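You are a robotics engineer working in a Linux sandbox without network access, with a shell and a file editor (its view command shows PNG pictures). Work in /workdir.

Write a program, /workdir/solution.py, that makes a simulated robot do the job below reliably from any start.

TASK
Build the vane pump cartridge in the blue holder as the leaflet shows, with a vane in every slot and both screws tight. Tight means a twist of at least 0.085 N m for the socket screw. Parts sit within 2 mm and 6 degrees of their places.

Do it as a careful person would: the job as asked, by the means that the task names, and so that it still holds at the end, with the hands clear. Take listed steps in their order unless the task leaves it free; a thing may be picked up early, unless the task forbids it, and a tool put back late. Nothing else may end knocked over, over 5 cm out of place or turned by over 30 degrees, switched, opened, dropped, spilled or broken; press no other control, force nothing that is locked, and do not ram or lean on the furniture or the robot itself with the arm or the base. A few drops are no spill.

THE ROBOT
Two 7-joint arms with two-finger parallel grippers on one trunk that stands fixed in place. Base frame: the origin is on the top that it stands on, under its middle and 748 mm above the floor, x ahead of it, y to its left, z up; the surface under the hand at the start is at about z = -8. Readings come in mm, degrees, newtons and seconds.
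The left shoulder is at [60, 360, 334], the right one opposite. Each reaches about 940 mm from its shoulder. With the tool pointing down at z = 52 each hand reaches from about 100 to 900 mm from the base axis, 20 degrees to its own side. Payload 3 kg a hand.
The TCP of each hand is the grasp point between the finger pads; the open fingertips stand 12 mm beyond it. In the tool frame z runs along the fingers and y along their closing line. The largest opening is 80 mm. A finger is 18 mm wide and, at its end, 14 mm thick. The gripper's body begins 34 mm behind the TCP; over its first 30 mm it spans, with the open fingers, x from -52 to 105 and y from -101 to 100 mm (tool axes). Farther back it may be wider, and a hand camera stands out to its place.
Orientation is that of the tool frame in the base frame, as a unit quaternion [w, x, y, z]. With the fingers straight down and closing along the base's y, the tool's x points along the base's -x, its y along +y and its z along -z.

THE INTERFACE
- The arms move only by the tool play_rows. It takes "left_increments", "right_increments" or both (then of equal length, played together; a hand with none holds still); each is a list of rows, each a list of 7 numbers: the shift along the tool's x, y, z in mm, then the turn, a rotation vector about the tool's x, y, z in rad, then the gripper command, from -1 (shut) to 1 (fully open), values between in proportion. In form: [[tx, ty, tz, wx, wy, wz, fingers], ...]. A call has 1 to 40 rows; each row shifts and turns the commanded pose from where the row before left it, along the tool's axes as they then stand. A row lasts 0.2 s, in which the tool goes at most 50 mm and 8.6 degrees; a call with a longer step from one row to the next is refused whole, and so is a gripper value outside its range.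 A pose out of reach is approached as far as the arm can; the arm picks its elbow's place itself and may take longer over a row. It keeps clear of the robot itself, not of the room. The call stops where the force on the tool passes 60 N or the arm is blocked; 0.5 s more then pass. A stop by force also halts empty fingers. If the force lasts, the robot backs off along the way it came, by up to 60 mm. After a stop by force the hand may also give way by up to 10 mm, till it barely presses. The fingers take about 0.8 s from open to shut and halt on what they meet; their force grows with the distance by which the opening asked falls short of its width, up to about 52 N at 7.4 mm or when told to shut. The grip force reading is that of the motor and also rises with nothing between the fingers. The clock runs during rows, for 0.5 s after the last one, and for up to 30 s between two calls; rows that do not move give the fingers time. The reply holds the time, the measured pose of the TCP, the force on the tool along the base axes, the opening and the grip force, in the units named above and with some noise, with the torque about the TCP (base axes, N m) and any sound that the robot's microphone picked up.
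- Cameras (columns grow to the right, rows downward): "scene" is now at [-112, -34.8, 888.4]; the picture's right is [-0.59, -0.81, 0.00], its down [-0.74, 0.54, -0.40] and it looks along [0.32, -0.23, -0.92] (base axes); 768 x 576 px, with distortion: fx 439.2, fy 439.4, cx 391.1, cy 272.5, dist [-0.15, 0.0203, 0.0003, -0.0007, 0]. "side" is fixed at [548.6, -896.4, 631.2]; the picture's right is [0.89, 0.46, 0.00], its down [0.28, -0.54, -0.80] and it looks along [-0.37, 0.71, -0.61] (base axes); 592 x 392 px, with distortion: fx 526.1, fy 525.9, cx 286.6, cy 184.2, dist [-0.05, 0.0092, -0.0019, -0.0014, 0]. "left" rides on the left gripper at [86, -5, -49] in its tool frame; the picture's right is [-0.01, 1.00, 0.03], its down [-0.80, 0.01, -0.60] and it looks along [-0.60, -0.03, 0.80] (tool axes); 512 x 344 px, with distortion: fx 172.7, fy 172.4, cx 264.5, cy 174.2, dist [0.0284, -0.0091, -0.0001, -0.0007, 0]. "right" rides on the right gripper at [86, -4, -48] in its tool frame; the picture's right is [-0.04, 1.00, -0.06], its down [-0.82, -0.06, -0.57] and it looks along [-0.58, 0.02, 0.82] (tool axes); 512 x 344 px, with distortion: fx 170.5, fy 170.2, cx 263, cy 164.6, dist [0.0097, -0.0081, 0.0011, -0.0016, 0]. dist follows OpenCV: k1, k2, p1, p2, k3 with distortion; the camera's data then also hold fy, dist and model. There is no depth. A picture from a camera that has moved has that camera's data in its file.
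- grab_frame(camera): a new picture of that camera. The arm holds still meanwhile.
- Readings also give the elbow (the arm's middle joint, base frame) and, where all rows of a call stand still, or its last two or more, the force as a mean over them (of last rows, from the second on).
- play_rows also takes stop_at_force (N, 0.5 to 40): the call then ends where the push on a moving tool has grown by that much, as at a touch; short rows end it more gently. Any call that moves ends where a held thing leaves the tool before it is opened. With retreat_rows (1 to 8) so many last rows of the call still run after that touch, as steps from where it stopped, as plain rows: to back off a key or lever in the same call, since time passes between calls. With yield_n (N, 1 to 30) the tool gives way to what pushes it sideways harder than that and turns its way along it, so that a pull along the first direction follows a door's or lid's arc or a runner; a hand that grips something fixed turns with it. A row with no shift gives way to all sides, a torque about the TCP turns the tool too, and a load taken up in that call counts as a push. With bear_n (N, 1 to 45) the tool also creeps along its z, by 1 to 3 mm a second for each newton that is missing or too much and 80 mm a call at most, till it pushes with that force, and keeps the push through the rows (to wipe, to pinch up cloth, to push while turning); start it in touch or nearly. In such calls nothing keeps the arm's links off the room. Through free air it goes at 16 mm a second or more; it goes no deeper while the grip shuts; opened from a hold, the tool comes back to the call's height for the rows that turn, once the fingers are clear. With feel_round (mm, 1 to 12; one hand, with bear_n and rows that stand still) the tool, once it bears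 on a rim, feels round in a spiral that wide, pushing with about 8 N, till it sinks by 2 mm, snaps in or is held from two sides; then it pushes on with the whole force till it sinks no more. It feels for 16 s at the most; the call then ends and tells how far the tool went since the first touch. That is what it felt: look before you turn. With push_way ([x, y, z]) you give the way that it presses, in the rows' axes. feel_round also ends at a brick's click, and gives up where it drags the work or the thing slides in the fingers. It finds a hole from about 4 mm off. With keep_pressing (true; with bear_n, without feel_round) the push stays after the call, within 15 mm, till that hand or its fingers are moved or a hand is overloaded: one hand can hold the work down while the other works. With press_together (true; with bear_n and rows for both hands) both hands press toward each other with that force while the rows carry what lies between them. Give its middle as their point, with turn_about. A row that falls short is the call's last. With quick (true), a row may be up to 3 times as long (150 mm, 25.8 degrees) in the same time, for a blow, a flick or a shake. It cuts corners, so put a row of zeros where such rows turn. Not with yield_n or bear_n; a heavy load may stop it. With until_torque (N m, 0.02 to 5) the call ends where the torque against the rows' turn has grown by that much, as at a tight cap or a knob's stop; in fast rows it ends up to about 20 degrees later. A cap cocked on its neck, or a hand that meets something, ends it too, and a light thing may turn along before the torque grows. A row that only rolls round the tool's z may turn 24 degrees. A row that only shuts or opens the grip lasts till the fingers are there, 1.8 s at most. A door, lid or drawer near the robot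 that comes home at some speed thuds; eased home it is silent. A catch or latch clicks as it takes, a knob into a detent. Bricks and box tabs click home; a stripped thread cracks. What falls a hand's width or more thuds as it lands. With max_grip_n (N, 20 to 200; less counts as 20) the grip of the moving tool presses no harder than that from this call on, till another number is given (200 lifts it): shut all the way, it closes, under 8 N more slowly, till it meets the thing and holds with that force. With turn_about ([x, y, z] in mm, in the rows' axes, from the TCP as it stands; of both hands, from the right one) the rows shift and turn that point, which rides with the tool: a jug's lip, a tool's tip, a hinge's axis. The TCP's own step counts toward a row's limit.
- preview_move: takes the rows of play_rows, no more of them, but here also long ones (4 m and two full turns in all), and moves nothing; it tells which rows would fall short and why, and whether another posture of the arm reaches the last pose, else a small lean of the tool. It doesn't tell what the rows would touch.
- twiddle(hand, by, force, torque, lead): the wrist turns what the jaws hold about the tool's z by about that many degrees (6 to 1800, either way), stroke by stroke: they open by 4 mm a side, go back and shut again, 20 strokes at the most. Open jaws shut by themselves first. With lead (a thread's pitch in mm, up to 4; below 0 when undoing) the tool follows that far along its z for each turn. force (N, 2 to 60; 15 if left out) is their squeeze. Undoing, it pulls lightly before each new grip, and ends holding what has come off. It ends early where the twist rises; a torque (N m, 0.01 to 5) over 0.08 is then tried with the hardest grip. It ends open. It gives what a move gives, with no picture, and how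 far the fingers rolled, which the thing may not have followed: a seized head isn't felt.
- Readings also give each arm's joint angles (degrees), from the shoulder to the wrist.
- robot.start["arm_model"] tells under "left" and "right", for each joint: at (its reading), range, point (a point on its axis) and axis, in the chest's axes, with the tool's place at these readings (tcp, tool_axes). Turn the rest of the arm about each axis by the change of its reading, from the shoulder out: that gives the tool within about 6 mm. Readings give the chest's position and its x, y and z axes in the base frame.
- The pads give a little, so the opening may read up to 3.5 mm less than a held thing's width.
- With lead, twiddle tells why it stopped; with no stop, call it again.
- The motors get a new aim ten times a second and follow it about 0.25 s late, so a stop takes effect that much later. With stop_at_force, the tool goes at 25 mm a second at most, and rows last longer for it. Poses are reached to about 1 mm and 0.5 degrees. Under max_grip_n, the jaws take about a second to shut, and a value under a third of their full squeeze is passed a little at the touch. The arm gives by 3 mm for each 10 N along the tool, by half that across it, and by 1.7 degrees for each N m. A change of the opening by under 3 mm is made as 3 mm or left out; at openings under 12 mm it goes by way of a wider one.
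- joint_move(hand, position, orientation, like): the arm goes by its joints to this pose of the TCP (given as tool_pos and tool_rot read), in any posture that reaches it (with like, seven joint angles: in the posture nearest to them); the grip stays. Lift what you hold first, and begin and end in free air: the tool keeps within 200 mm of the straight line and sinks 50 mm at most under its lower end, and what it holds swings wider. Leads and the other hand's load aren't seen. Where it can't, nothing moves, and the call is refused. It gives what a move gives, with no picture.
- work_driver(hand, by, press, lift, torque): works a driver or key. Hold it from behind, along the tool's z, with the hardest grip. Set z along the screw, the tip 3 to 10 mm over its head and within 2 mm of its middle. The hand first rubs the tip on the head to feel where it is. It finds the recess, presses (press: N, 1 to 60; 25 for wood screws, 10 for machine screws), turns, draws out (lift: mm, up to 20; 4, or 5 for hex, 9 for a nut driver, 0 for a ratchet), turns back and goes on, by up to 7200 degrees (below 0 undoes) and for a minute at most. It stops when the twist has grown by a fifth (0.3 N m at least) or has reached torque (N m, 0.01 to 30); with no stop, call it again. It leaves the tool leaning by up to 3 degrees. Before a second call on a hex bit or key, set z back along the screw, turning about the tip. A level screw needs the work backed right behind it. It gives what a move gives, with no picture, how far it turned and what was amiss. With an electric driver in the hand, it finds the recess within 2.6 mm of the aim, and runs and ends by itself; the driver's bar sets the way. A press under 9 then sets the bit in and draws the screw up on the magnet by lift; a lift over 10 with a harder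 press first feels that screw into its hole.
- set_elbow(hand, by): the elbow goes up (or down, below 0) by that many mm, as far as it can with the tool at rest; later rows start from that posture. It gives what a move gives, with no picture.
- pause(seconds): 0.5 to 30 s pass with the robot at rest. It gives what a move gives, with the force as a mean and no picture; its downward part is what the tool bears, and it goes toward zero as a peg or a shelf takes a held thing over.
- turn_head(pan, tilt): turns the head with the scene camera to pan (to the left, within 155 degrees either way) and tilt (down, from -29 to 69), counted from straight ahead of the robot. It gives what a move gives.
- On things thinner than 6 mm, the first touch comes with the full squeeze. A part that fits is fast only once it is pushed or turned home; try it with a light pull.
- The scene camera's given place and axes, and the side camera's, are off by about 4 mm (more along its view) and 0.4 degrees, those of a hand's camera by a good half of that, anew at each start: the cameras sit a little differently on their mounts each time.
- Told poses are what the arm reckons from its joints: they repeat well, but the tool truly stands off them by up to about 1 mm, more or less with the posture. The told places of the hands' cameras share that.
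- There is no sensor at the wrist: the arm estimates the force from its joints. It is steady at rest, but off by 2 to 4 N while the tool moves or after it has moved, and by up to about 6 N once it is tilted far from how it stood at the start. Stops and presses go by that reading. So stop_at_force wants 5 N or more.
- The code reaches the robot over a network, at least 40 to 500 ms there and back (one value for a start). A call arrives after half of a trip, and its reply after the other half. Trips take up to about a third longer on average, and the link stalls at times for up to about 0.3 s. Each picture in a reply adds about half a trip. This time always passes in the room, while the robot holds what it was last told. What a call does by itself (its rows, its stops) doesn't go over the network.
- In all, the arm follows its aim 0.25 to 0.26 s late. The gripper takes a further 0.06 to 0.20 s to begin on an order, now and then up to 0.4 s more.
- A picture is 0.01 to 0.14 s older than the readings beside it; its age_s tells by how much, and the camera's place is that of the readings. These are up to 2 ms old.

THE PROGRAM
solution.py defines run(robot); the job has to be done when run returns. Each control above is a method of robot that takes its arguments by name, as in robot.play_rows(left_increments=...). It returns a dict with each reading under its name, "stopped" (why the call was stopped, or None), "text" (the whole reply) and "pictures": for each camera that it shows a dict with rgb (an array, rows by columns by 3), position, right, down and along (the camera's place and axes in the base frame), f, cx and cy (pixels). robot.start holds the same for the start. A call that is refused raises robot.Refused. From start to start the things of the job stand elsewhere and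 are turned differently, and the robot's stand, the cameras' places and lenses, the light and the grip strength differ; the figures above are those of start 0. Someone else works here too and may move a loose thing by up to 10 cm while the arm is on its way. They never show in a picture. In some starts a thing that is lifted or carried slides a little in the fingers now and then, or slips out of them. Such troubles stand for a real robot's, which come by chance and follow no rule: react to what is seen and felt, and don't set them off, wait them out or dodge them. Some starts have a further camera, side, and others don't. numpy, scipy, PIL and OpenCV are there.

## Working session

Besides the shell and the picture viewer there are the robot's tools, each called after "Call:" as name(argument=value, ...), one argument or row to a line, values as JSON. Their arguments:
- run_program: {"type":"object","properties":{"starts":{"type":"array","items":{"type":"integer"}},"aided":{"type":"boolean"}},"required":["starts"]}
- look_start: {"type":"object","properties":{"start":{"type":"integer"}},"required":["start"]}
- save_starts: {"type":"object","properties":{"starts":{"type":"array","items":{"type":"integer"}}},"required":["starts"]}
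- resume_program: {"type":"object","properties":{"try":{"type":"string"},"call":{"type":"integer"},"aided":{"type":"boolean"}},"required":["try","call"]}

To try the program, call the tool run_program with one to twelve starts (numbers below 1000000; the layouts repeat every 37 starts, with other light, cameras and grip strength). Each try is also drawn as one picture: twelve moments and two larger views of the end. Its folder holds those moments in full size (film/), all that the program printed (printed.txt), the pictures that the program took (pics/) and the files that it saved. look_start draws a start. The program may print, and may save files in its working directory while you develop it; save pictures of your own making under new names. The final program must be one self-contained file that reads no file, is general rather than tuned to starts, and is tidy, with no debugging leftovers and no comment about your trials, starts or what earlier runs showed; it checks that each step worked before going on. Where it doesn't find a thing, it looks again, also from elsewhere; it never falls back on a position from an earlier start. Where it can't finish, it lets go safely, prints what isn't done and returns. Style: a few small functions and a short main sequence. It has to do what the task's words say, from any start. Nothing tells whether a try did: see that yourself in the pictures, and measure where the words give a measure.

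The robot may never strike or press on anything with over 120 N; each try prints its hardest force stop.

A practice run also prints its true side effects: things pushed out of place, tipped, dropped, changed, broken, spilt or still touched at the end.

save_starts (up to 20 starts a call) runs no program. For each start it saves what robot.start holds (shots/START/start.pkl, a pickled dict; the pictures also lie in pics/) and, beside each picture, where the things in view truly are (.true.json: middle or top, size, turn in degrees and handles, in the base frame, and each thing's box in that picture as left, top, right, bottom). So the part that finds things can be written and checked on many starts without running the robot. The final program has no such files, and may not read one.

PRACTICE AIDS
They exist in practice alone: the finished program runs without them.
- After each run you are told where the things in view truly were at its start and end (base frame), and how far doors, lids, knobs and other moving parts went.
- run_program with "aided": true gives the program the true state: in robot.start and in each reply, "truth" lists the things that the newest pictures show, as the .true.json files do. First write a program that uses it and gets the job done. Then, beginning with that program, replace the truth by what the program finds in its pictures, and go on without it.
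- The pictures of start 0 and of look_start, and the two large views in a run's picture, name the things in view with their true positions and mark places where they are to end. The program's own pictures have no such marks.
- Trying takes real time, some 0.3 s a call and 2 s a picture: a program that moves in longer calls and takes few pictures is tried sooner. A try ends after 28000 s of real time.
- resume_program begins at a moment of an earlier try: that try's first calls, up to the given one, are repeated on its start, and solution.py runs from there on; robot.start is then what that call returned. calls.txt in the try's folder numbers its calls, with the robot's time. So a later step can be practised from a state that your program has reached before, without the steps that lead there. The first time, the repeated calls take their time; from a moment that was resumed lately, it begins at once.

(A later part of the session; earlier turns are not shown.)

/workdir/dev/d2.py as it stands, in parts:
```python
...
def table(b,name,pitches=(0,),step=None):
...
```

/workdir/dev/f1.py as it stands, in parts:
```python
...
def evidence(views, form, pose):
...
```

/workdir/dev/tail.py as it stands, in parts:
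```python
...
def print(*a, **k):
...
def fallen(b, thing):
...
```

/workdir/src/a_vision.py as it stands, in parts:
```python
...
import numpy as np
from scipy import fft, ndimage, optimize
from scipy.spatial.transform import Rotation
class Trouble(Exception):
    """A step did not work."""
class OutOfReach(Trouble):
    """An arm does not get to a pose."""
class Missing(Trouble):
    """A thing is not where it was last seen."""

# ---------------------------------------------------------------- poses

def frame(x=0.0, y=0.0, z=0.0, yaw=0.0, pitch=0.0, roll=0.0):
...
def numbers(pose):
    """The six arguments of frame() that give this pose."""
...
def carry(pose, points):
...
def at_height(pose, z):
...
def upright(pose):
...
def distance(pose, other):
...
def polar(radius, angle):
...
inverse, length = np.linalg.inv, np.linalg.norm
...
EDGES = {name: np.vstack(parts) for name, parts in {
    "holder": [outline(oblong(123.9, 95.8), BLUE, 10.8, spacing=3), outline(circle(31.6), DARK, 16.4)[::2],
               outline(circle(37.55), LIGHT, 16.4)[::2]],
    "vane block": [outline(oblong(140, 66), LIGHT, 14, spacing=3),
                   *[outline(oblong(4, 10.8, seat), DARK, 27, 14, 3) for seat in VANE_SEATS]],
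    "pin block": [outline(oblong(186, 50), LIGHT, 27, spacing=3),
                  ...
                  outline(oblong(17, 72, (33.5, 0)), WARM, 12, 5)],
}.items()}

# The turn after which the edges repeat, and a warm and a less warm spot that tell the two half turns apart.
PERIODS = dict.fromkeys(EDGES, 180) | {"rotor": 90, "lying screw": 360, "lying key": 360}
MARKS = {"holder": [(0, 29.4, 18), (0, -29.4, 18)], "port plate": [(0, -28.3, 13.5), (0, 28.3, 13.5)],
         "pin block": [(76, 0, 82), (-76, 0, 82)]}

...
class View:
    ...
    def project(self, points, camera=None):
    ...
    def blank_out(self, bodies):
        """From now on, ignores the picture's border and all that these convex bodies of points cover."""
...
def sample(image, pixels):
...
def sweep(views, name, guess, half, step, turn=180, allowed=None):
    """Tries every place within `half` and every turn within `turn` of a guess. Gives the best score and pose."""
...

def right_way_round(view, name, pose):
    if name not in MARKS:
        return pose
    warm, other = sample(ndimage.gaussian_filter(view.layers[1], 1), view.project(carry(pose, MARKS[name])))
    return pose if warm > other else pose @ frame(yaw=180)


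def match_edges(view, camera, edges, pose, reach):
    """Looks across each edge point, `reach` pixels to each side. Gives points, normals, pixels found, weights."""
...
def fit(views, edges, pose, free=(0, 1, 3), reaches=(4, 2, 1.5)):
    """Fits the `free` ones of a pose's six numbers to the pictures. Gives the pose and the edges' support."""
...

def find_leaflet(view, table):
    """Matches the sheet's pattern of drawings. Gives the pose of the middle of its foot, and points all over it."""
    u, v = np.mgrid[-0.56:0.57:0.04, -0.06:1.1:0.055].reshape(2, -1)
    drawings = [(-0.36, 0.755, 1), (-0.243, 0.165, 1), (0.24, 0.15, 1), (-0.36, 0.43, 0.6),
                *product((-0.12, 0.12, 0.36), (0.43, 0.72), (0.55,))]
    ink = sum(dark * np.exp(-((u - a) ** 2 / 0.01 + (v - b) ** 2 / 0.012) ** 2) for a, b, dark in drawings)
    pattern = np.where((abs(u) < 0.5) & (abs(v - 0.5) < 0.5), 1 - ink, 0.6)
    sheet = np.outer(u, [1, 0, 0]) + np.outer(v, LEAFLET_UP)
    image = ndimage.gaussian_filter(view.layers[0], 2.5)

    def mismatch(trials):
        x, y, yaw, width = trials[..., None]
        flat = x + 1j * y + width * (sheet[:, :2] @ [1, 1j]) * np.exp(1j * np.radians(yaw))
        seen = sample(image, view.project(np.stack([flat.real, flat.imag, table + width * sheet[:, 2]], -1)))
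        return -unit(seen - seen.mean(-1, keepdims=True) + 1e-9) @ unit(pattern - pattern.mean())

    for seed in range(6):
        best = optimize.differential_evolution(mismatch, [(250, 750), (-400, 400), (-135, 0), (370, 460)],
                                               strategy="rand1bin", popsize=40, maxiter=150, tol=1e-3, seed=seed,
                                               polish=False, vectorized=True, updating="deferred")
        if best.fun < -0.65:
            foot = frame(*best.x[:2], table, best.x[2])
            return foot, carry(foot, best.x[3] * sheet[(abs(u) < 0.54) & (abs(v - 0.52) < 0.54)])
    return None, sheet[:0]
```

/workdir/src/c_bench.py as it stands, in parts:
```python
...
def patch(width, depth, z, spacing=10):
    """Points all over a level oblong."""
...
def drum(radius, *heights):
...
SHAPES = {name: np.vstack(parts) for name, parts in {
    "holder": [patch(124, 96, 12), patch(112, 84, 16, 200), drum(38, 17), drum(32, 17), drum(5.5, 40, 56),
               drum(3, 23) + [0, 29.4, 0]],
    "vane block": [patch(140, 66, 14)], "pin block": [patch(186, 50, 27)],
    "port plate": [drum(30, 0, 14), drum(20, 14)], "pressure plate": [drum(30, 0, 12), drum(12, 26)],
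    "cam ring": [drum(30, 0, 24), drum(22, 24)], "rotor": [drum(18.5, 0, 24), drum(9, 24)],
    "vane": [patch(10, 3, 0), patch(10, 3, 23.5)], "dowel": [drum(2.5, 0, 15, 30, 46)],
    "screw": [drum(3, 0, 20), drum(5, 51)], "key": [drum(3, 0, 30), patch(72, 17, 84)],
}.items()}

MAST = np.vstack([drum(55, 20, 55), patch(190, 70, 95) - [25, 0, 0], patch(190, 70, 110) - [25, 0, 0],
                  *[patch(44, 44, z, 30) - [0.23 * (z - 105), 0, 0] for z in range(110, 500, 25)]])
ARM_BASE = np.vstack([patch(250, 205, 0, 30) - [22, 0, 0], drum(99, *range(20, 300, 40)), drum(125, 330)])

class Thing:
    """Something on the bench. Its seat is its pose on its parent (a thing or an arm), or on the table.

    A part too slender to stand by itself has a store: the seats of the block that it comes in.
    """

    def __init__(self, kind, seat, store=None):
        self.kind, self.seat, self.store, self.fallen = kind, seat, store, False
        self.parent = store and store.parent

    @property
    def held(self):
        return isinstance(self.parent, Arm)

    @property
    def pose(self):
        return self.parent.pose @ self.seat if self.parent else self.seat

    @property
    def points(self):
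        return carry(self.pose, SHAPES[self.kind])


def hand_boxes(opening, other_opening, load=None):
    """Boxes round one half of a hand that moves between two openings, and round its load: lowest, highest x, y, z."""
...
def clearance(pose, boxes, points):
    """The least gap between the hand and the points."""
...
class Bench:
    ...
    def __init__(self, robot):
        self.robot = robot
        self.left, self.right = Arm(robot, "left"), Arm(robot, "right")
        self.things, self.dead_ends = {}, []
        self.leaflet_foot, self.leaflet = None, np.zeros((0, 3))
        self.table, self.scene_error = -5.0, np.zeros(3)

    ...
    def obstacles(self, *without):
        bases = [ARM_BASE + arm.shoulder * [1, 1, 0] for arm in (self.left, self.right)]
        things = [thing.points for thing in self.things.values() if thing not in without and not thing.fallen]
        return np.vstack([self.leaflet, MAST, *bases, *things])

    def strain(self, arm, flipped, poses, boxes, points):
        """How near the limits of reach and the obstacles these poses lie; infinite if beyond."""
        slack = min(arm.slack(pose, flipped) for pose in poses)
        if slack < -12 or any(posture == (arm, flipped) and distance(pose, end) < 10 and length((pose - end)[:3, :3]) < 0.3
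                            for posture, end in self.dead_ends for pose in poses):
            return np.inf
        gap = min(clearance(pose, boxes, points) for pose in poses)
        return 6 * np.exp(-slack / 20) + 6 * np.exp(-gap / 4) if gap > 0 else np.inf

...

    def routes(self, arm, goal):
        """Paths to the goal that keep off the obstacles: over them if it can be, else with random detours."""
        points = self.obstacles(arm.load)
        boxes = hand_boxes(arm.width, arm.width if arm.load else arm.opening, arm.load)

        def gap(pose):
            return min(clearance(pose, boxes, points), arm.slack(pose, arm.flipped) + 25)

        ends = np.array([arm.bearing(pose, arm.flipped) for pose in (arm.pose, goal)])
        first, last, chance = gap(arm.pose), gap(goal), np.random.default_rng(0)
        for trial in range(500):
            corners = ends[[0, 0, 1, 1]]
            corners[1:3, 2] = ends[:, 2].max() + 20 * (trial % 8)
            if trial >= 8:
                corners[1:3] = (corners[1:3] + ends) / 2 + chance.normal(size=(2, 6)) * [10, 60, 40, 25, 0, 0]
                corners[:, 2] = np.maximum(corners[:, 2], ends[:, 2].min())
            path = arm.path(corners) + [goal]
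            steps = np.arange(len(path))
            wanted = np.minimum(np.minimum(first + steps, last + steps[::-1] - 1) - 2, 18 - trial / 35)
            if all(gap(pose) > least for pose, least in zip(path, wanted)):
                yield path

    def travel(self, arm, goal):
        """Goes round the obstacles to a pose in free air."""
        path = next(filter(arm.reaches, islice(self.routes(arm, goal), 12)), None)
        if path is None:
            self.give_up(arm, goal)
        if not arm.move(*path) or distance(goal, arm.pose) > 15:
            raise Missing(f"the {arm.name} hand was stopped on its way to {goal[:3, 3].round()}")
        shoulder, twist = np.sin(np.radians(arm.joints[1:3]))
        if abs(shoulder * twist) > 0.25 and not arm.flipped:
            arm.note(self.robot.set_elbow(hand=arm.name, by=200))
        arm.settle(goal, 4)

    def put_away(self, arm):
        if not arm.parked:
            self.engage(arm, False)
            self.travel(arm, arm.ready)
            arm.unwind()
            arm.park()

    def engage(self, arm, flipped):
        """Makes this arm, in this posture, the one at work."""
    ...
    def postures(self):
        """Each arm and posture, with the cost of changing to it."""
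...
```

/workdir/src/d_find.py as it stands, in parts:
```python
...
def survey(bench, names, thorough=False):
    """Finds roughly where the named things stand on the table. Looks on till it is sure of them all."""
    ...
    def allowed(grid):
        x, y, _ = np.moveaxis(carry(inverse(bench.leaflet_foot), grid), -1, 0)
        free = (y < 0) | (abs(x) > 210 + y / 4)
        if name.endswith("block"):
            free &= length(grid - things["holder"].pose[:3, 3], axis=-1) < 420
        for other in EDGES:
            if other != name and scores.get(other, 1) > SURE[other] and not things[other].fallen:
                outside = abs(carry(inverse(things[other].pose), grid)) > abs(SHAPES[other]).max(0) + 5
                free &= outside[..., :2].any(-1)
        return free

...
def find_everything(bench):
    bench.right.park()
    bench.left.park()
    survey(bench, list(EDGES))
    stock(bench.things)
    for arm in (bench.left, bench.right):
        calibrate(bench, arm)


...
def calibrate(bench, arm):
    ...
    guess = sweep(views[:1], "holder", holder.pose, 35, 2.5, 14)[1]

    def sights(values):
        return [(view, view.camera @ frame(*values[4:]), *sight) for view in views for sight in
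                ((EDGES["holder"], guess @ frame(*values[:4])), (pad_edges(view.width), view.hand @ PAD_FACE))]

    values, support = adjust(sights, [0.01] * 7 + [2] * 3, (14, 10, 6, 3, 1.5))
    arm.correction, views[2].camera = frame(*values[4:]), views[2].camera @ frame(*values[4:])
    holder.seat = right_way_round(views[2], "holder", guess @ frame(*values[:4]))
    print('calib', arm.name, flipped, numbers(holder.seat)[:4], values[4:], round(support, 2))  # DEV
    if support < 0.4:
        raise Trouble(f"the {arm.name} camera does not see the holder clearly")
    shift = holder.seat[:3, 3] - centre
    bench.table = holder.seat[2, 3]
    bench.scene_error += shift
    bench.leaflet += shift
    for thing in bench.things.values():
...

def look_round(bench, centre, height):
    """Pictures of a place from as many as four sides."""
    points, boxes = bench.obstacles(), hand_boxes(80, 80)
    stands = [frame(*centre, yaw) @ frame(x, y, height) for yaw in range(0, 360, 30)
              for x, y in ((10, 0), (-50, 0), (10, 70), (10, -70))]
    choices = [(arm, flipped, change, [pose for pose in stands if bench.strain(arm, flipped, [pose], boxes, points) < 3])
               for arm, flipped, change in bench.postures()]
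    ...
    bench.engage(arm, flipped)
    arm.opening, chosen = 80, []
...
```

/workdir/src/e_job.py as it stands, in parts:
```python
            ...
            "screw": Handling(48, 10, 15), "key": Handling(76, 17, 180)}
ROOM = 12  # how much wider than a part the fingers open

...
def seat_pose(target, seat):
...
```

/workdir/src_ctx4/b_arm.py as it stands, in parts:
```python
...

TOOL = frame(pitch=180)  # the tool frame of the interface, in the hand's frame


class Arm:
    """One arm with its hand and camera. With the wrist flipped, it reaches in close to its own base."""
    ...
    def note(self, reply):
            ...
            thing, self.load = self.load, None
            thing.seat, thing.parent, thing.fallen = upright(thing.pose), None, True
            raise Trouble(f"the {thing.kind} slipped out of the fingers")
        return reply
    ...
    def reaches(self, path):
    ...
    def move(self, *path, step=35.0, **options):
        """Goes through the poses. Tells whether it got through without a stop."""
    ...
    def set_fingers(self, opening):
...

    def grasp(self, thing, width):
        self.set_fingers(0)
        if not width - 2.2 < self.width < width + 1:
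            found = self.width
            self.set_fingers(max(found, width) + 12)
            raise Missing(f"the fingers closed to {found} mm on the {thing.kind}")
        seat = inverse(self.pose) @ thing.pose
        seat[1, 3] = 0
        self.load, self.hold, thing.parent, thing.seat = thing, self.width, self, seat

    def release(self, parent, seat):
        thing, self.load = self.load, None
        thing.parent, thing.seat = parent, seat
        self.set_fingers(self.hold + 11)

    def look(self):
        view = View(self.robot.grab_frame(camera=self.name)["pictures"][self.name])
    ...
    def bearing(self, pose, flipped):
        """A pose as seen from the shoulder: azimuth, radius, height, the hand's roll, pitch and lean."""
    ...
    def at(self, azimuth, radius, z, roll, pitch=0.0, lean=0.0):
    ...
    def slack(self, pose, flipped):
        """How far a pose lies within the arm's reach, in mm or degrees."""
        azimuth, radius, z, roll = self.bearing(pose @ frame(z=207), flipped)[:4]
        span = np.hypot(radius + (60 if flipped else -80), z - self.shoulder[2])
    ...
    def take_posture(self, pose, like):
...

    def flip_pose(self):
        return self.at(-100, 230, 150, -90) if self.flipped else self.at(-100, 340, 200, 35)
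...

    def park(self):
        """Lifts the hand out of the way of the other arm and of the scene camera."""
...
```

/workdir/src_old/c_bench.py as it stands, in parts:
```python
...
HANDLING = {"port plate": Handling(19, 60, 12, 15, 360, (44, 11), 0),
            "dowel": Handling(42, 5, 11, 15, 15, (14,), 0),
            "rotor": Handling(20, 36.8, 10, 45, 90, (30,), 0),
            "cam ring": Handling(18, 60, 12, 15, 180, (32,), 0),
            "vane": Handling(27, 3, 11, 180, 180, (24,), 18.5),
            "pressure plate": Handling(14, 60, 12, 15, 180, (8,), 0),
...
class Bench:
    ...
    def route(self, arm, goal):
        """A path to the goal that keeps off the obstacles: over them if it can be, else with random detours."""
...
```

```bash
cd /workdir && python3 - <<'E'
p='src/a_vision.py';s=open(p).read()
s=s.replace('''# ---------------------------------------------------------------- poses
''','''class Slipped(Trouble):
    """A part has fallen out of the fingers."""


# ---------------------------------------------------------------- poses
''')
s=s.replace('''}.items()}

# The turn after''','''}.items()}
EDGES |= {"upturned " + name: EDGES[name] * [1, -1, 1, -1, 1, 1, 1, 1] for name in ("port plate", "cam ring")}
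EDGES["upturned pressure plate"] = EDGES["upturned port plate"] + [0, 0, 0, 0, 13, 12, 0, 0]
ON_TABLE = list(EDGES)[:7]  # what stands on the table at the start

# The turn after''')
s=s.replace('''         "pin block": [(76''','''         "upturned port plate": [(0, 28.3, 13.5), (0, -28.3, 13.5)], "pin block": [(76''')
s=s.replace('''def find_leaflet(''','''def evidence(views, edges, pose):
    """How clearly the fainter half of a thing's edges is seen, each in its two best pictures, from 0 to 1."""
    strengths = np.sort([match_edges(view, view.camera, edges, pose, 1)[3] for view in views], axis=0)[-2:].mean(0)
    return np.sort(strengths)[:len(edges) // 2].mean()


def find_leaflet(''')
open(p,'w').write(s)

p='src/b_arm.py';s=open(p).read()
s=s.replace('''            thing.seat, thing.parent, thing.fallen = upright(thing.pose), None, True
            raise Trouble(f"the {thing.kind} slipped out of the fingers")''','''            thing.lose()
            raise Slipped(f"the {thing.kind} slipped out of the fingers")''')
a=s.index('    def grasp(');b=s.index('    def look(')
s=s[:a]+'''    def grasp(self, thing, width):
        self.set_fingers(0)
        if self.width < 1 or abs(self.width + 0.6 - width) > (1.7 if thing.square else 6):
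            found = self.width
            self.set_fingers(max(found, width) + ROOM)
            raise Missing(f"the fingers closed to {found} mm on the {thing.kind}")
        seat = inverse(self.pose) @ thing.pose
        seat[1, 3] = 0
        self.load, self.hold = thing, self.width
        thing.parent, thing.seat, thing.lost_at, thing.guesses = self, seat, None, []

    def release(self):
        self.load = None
        self.set_fingers(self.hold + ROOM - 1)

'''+s[b:]
s=s.replace('''in the hand's frame

''','''in the hand's frame
ROOM = 12  # how much wider than a part the fingers open

''')
a=s.index('    def flip_pose(');b=s.index('    def park(')
s=s[:a]+'''    def flip_poses(self):
        return [self.at(-100, *rest) for rest in
                ([(210, 130, -110), (240, 110, -90), (230, 150, -90), (200, 110, -70), (220, 130, -50)] if self.flipped
                 else [(340, 200, 35), (330, 150, 35), (400, 200, 35), (360, 150, 0), (360, 220, 70)])]

    def flip(self):
        """Flips the wrist over, beside the robot. The hand has to be empty and to stand at a flip pose."""
        self.flipped = not self.flipped
        for pose in self.flip_poses():
            with suppress(self.robot.Refused):
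                return self.take_posture(pose, [-112, 0, 0, 158, -145, -20, 55] if self.flipped
                                         else [-100, -20, 0, 165, 0, 40, -90])
        self.flipped = not self.flipped
        raise Trouble("the wrist does not flip")

    def twisted(self):
        """Whether the elbow has swung far out, as it does over many moves."""
        return abs(self.joints[2]) > 35 or abs(self.joints[0] + self.bearing(self.pose, False)[0] * self.side) > 60

    def unwind(self):
        """Brings the elbow back up. The hand has to stand at its ready pose."""
        with suppress(self.robot.Refused):
            self.take_posture(self.ready, [10, -45, 0, 146, 0, 77, 10] if self.side > 0
                              else [55, -42, 0, 146, 0, 76, 55])

'''+s[b:]
s=s.replace("self.joints[0] + self.bearing","self.joints[0] - self.bearing")
open(p,'w').write(s)

p='src/c_bench.py';s=open(p).read()
s=s.replace('''    "vane": [patch(10, 3, 0), patch(10, 3, 23.5)], "dowel": [drum(2.5, 0, 15, 30, 46)],
    "screw": [drum(3, 0, 20), drum(5, 51)], "key": [drum(3, 0, 30), patch(72, 17, 84)],
}.items()}
''','''    "vane": [patch(10, 3, z) for z in (0, 12, 23.5)], "dowel": [drum(2.5, 0, 15, 30, 46)],
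    "screw": [drum(3, 0, 15, 30), drum(5, 45, 51)],
    "key": [drum(2.8, 0, 16, 32, 48), patch(72, 17, 67), patch(72, 17, 84)],
}.items()}

# The ways in which a part may come to lie after a fall. stand: the part's own frame in the frame of the fallen one.
# grip: where it is held so that the other hand can take it from its top.
Fall = namedtuple("Fall", "part stand grip")
FALLS = {"flat vane": Fall("vane", frame(-11.75, 0, 1.5, 90, 0, 90), frame(-10, 0, 12)),
         "vane on edge": Fall("vane", frame(-11.75, 0, 5, 0, 90), frame(-10, 0, 12)),
         "lying dowel": Fall("dowel", frame(-23, 0, 2.5, 90, 0, 90), frame(-10, 0, 12)),
         "lying screw": Fall("screw", frame(-25.5, 0, 3, 90, 0, 87.5), frame(-8, 0, 12)),
         "lying key": Fall("key", frame(-42, 0, 2.5, 90, 0, 86), frame(2, 0, 12)),
         "upturned port plate": Fall("port plate", frame(z=14, roll=180), frame(z=19)),
         "upturned cam ring": Fall("cam ring", frame(z=24, roll=180), frame(z=22)),
         "upturned pressure plate": Fall("pressure plate", frame(z=26, roll=180), frame(z=28))}
''')
a=s.index('class Thing:');b=s.index('    @property\n    def held')
s=s[:a]+'''class Thing:
    """Something on the bench. Its seat is its pose on its parent (a thing or an arm), or on the table.

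    A part too slender to stand by itself has a store: the seats of the block that it comes in. A part that is not
    square lies or is held askew, and has to be put aside before it can be put in.
    """

    def __init__(self, kind, seat, store=None):
        self.kind, self.seat, self.store, self.parent = kind, seat, store, store and store.parent
        self.square, self.lost_at, self.guesses = True, None, []

    def lose(self):
        """Notes that the part has to be searched for round its last pose."""
        self.seat, self.parent = self.pose, None
        self.lost_at = tuple(self.seat[:2, 3])

'''+s[b:]
s=s.replace("not thing.fallen]","not thing.lost_at]")
a=s.index('    def strain(');b=s.index('    def routes(')
s=s[:a]+'''    def barred(self, arm, flipped, pose):
        """Whether the arm has failed to get to this very pose, or thrice to get its wrist there."""
        ends = [end for posture, end in self.dead_ends if posture == (arm, flipped)
                and distance(pose @ WRIST, end @ WRIST) < 25]
        return len(ends) > 2 or any(length((pose - end)[:3, :3]) < 0.5 for end in ends)

    def strain(self, arm, flipped, poses, boxes, points):
        """How near the limits of reach and the obstacles these poses lie; infinite if beyond."""
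        slack = min(arm.slack(pose, flipped) for pose in poses)
        if slack < -12 or any(self.barred(arm, flipped, pose) for pose in poses):
            return np.inf
        gap = min(clearance(pose, boxes, points) for pose in poses)
        return 6 * np.exp(-slack / 20) + 6 * np.exp(-gap / 4) if gap > 0 else np.inf

'''+s[b:]
a=s.index('    def travel(');b=s.index('        shoulder, twist =')
s=s[:a]+'''    def route(self, arm, goal, *beyond):
        """A path to the goal from which the arm can go on through further poses. Else it notes a dead end."""
        for path in islice(self.routes(arm, goal), 12):
            if arm.reaches([*path, *beyond]):
                return path
        self.dead_ends.append(((arm, arm.flipped), [goal, *beyond][-1]))
        raise OutOfReach(f"the {arm.name} hand finds no way to {goal[:3, 3].round()}")

    def travel(self, arm, goal, *beyond):
        """Goes round the obstacles to a pose in free air."""
        if not arm.move(*self.route(arm, goal, *beyond)) or distance(goal, arm.pose) > 15:
            raise Missing(f"the {arm.name} hand was stopped on its way to {goal[:3, 3].round()}")
'''+s[b:]
s=s.replace('''            arm.unwind()
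''','''            if arm.twisted():
                arm.unwind()
''')
open(p,'w').write(s)
p='src/b_arm.py';s=open(p).read()
s=s.replace("ROOM = 12","WRIST = frame(z=207)\nROOM = 12").replace("pose @ frame(z=207)","pose @ WRIST")
open(p,'w').write(s)

p='src/d_find.py';s=open(p).read()
s=s.replace("for other in EDGES:","for other in ON_TABLE:").replace("things[other].fallen","things[other].lost_at").replace("survey(bench, list(EDGES))","survey(bench, ON_TABLE)")
s=s.replace('''    bench.left.park()
''','''    bench.left.park()
    if bench.right.twisted():
        bench.engage(bench.right, False)
''')
s=s[:s.index('def look_round(')]+'''# ---------------------------------------------------------------- finding a fallen part

Find = namedtuple("Find", "rating kind parent seat")


def look_round(bench, centre, height):
    """Pictures of a place from up to four sides. Corrects the poses of the known things in them."""
    def room(pose):
        eye = pose @ arm.mount
        return min([110] + [distance(eye, other @ arm.mount) for other in chosen]) - 0.7 * length(eye[:2, 3] - centre)

    points, boxes = bench.obstacles(), hand_boxes(80, 80)
    stands = [frame(*centre, bench.table, yaw) @ frame(x, y, height + z) for yaw in range(0, 360, 30)
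              for x, y, z in ((30, 0, 0), (5, 0, 0), (5, 0, 60), (-50, 0, 0), (10, 70, 0), (10, -70, 0))]
    choices = [(arm, flipped, change, [pose for pose in stands if bench.strain(arm, flipped, [pose], boxes, points) < 3])
               for arm, flipped, change in bench.postures()]
    arm, flipped, _, stands = max(choices, key=lambda choice: len(choice[3]) - 8 * choice[2])
    bench.engage(arm, flipped)
    arm.opening, chosen, views = 80, [], []
    for _ in stands[:4]:
        chosen.append(max(stands, key=room))
    for pose in sorted(chosen, key=lambda pose: arm.bearing(pose, flipped)[3]):
        with suppress(OutOfReach):
            bench.travel(arm, pose)
            views.append(arm.look())
    for thing in bench.things.values():
        if views and not thing.parent and not thing.lost_at and length(thing.seat[:2, 3] - centre) < 280:
            score, pose = sweep(views, thing.kind, thing.seat, 25, 1.5, 180 if thing.kind in HANDLING else 14)
            if score > 0.35:
                thing.seat = fit(views, EDGES[thing.kind], pose)[0]
    return views


def blank_known(bench, views, level):
    """Blanks out the robot, the leaflet and whatever else is known to rise above a level."""
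    tops = [thing.points[thing.points[:, 2] > level + 6] for thing in bench.things.values() if not thing.lost_at]
    tops += [points[points[:, 2] < top] for points in (MAST, *bench.bases) for top in (58, 120)]
    bodies = [np.vstack([top, top * [1, 1, 0] + [0, 0, level]]) for top in tops]
    bodies.append(bench.leaflet[bench.leaflet[:, 2] < 110])
    finger = np.array([corner for box in hand_boxes(80, 80)[:2] for corner in product(*box.reshape(2, 3).T)])
    for view in views:
        view.blank_out([*bodies, carry(view.hand, finger), carry(view.hand, finger * [1, -1, 1])])


def spot(bench, views, kinds, centre, half):
    """The likely places of a fallen part, on the table and on top of other things, the best first."""
    def allowed(grid):
        fresh = np.all([length(grid[..., :2] - hit[:2, 3], axis=-1) > 20 for hit in hits], axis=0)
        return fresh & (level == bench.table or tops.query(grid[..., :2], distance_upper_bound=21)[0] < 20)

    points, finds = bench.obstacles(), []
    for level in bench.table + np.array([0, 13, 27, 51, 62]):
        tops = spatial.KDTree(points[abs(points[:, 2] - level) < 5.5, :2])
        blank_known(bench, views, level)
        for kind in kinds:
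            hits = []
            for _ in range(2):
                score, pose = sweep(views, kind, frame(*centre, level), half, 1.25, allowed=allowed)
                if score < 0.15:
                    break
                hits.append(pose)
                pose = fit(views, EDGES[kind], pose, range(5 if kind.startswith("lying") else 6), (6, 4, 2, 1.5))[0]
                finds.append(Find(score + evidence(views, EDGES[kind], pose), kind, None,
                                  right_way_round(views, kind, pose)))
    finds.sort(key=lambda find: -find.rating)
    print(' spot', *[(round(float(f.rating), 2), f.kind, *(numbers(f.seat) - [0, 0, bench.table, 0, 0, 0]).round().astype(int).tolist()) for f in finds[:3]])  # DEV
    return finds


def search(bench, thing):
    """Looks for a fallen part in ever wider rounds, and more closely at each likely place. Gives the best find."""
    def trust(find):
        return find.rating - 0.25 * sum(distance(seat_pose(find, find.seat), guess) < 10 for guess in thing.guesses)

    part = FALLS[thing.kind].part if thing.kind in FALLS else thing.kind
    kinds = [kind for kind in EDGES if kind == part or kind in FALLS and FALLS[kind].part == part]
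    finds = [Find(1.1 - length(seat_pose(thing.store, seat)[:2, 3] - thing.lost_at) / 100, part, thing.store.parent, seat)
             for seat in (free_seats(bench, thing, thing.store) if thing.store else [])]
    checked = []
    for centre in np.vstack([[0, 0], polar(200, np.arange(0, 360, 60))]) + thing.lost_at:
        views = look_round(bench, centre, 115)
        hints = sorted(spot(bench, views, kinds, centre, 180), key=trust)[::-1] if len(views) > 1 else []
        for hint in hints[:4]:
            place = hint.seat[:2, 3]
            if trust(hint) > 0.7 and all(length(place - other) > 20 for other in checked):
                checked.append(place)
                closer = look_round(bench, place, 85) if length(place - centre) > 35 or trust(hint) < 1.3 else []
                finds += spot(bench, closer if len(closer) > 2 else closer + views, kinds, place, 25)
                if max(map(trust, finds), default=0) > 1.15:
                    break
        if max(map(trust, finds), default=0) > 1:
            break
    if max(map(trust, finds), default=0) < 0.6:
        raise Trouble(f"the {part} has fallen and is not found")
    return max(finds, key=trust)


def find_fallen(bench, thing):
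    """Finds where and how a fallen part lies. One that leans gets a level frame with x along its slope."""
    _, thing.kind, thing.parent, thing.seat = search(bench, thing)
    thing.guesses.append(thing.pose)
    middle, level = frame(z=SHAPES[thing.kind][:, 2].max() / 2), thing.seat[2, 2] > np.cos(np.radians(10))
    yaw = numbers(thing.seat)[3] if level else np.degrees(np.arctan2(*thing.seat[1::-1, 2]))
    stands = thing.kind not in FALLS
    thing.square = level and (not stands or bool(thing.parent) or thing.seat[2, 3] < bench.table + 5)
    thing.slope = yaw - numbers(thing.seat)[3] if not level else None
    thing.seat = upright(thing.seat @ middle) @ inverse(middle)
    if level and thing.pose[2, 3] < bench.table + 4:
        thing.seat = at_height(thing.seat, bench.table)
    if stands and thing.square:
        thing.lost_at = None
    fallen(bench, thing)  # DEV
'''
s=s.replace("right_way_round(view,","right_way_round([view],").replace("right_way_round(views[2],","right_way_round(views[2:],")
open(p,'w').write(s)
p='src/a_vision.py';s=open(p).read()
s=s.replace('''def right_way_round(view, name, pose):''','''def right_way_round(views, name, pose):''')
s=s.replace('''    warm, other = sample(ndimage.gaussian_filter(view.layers[1], 1), view.project(carry(pose, MARKS[name])))
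''','''    warm, other = sum(sample(ndimage.gaussian_filter(view.layers[1], 1), view.project(carry(pose, MARKS[name])))
                      for view in views)
''').replace("ndimage, optimize","ndimage, optimize, spatial")
open(p,'w').write(s)
p='src/c_bench.py';s=open(p).read()
s=s.replace('''        bases = [ARM_BASE + arm.shoulder * [1, 1, 0] for arm in (self.left, self.right)]
''','').replace("MAST, *bases,","MAST, *self.bases,").replace('''        self.things, self.dead_ends''','''        self.bases = [ARM_BASE + arm.shoulder * [1, 1, 0] for arm in (self.left, self.right)]
        self.things, self.dead_ends''')
open(p,'w').write(s)
E
```

```text
(no output)
```

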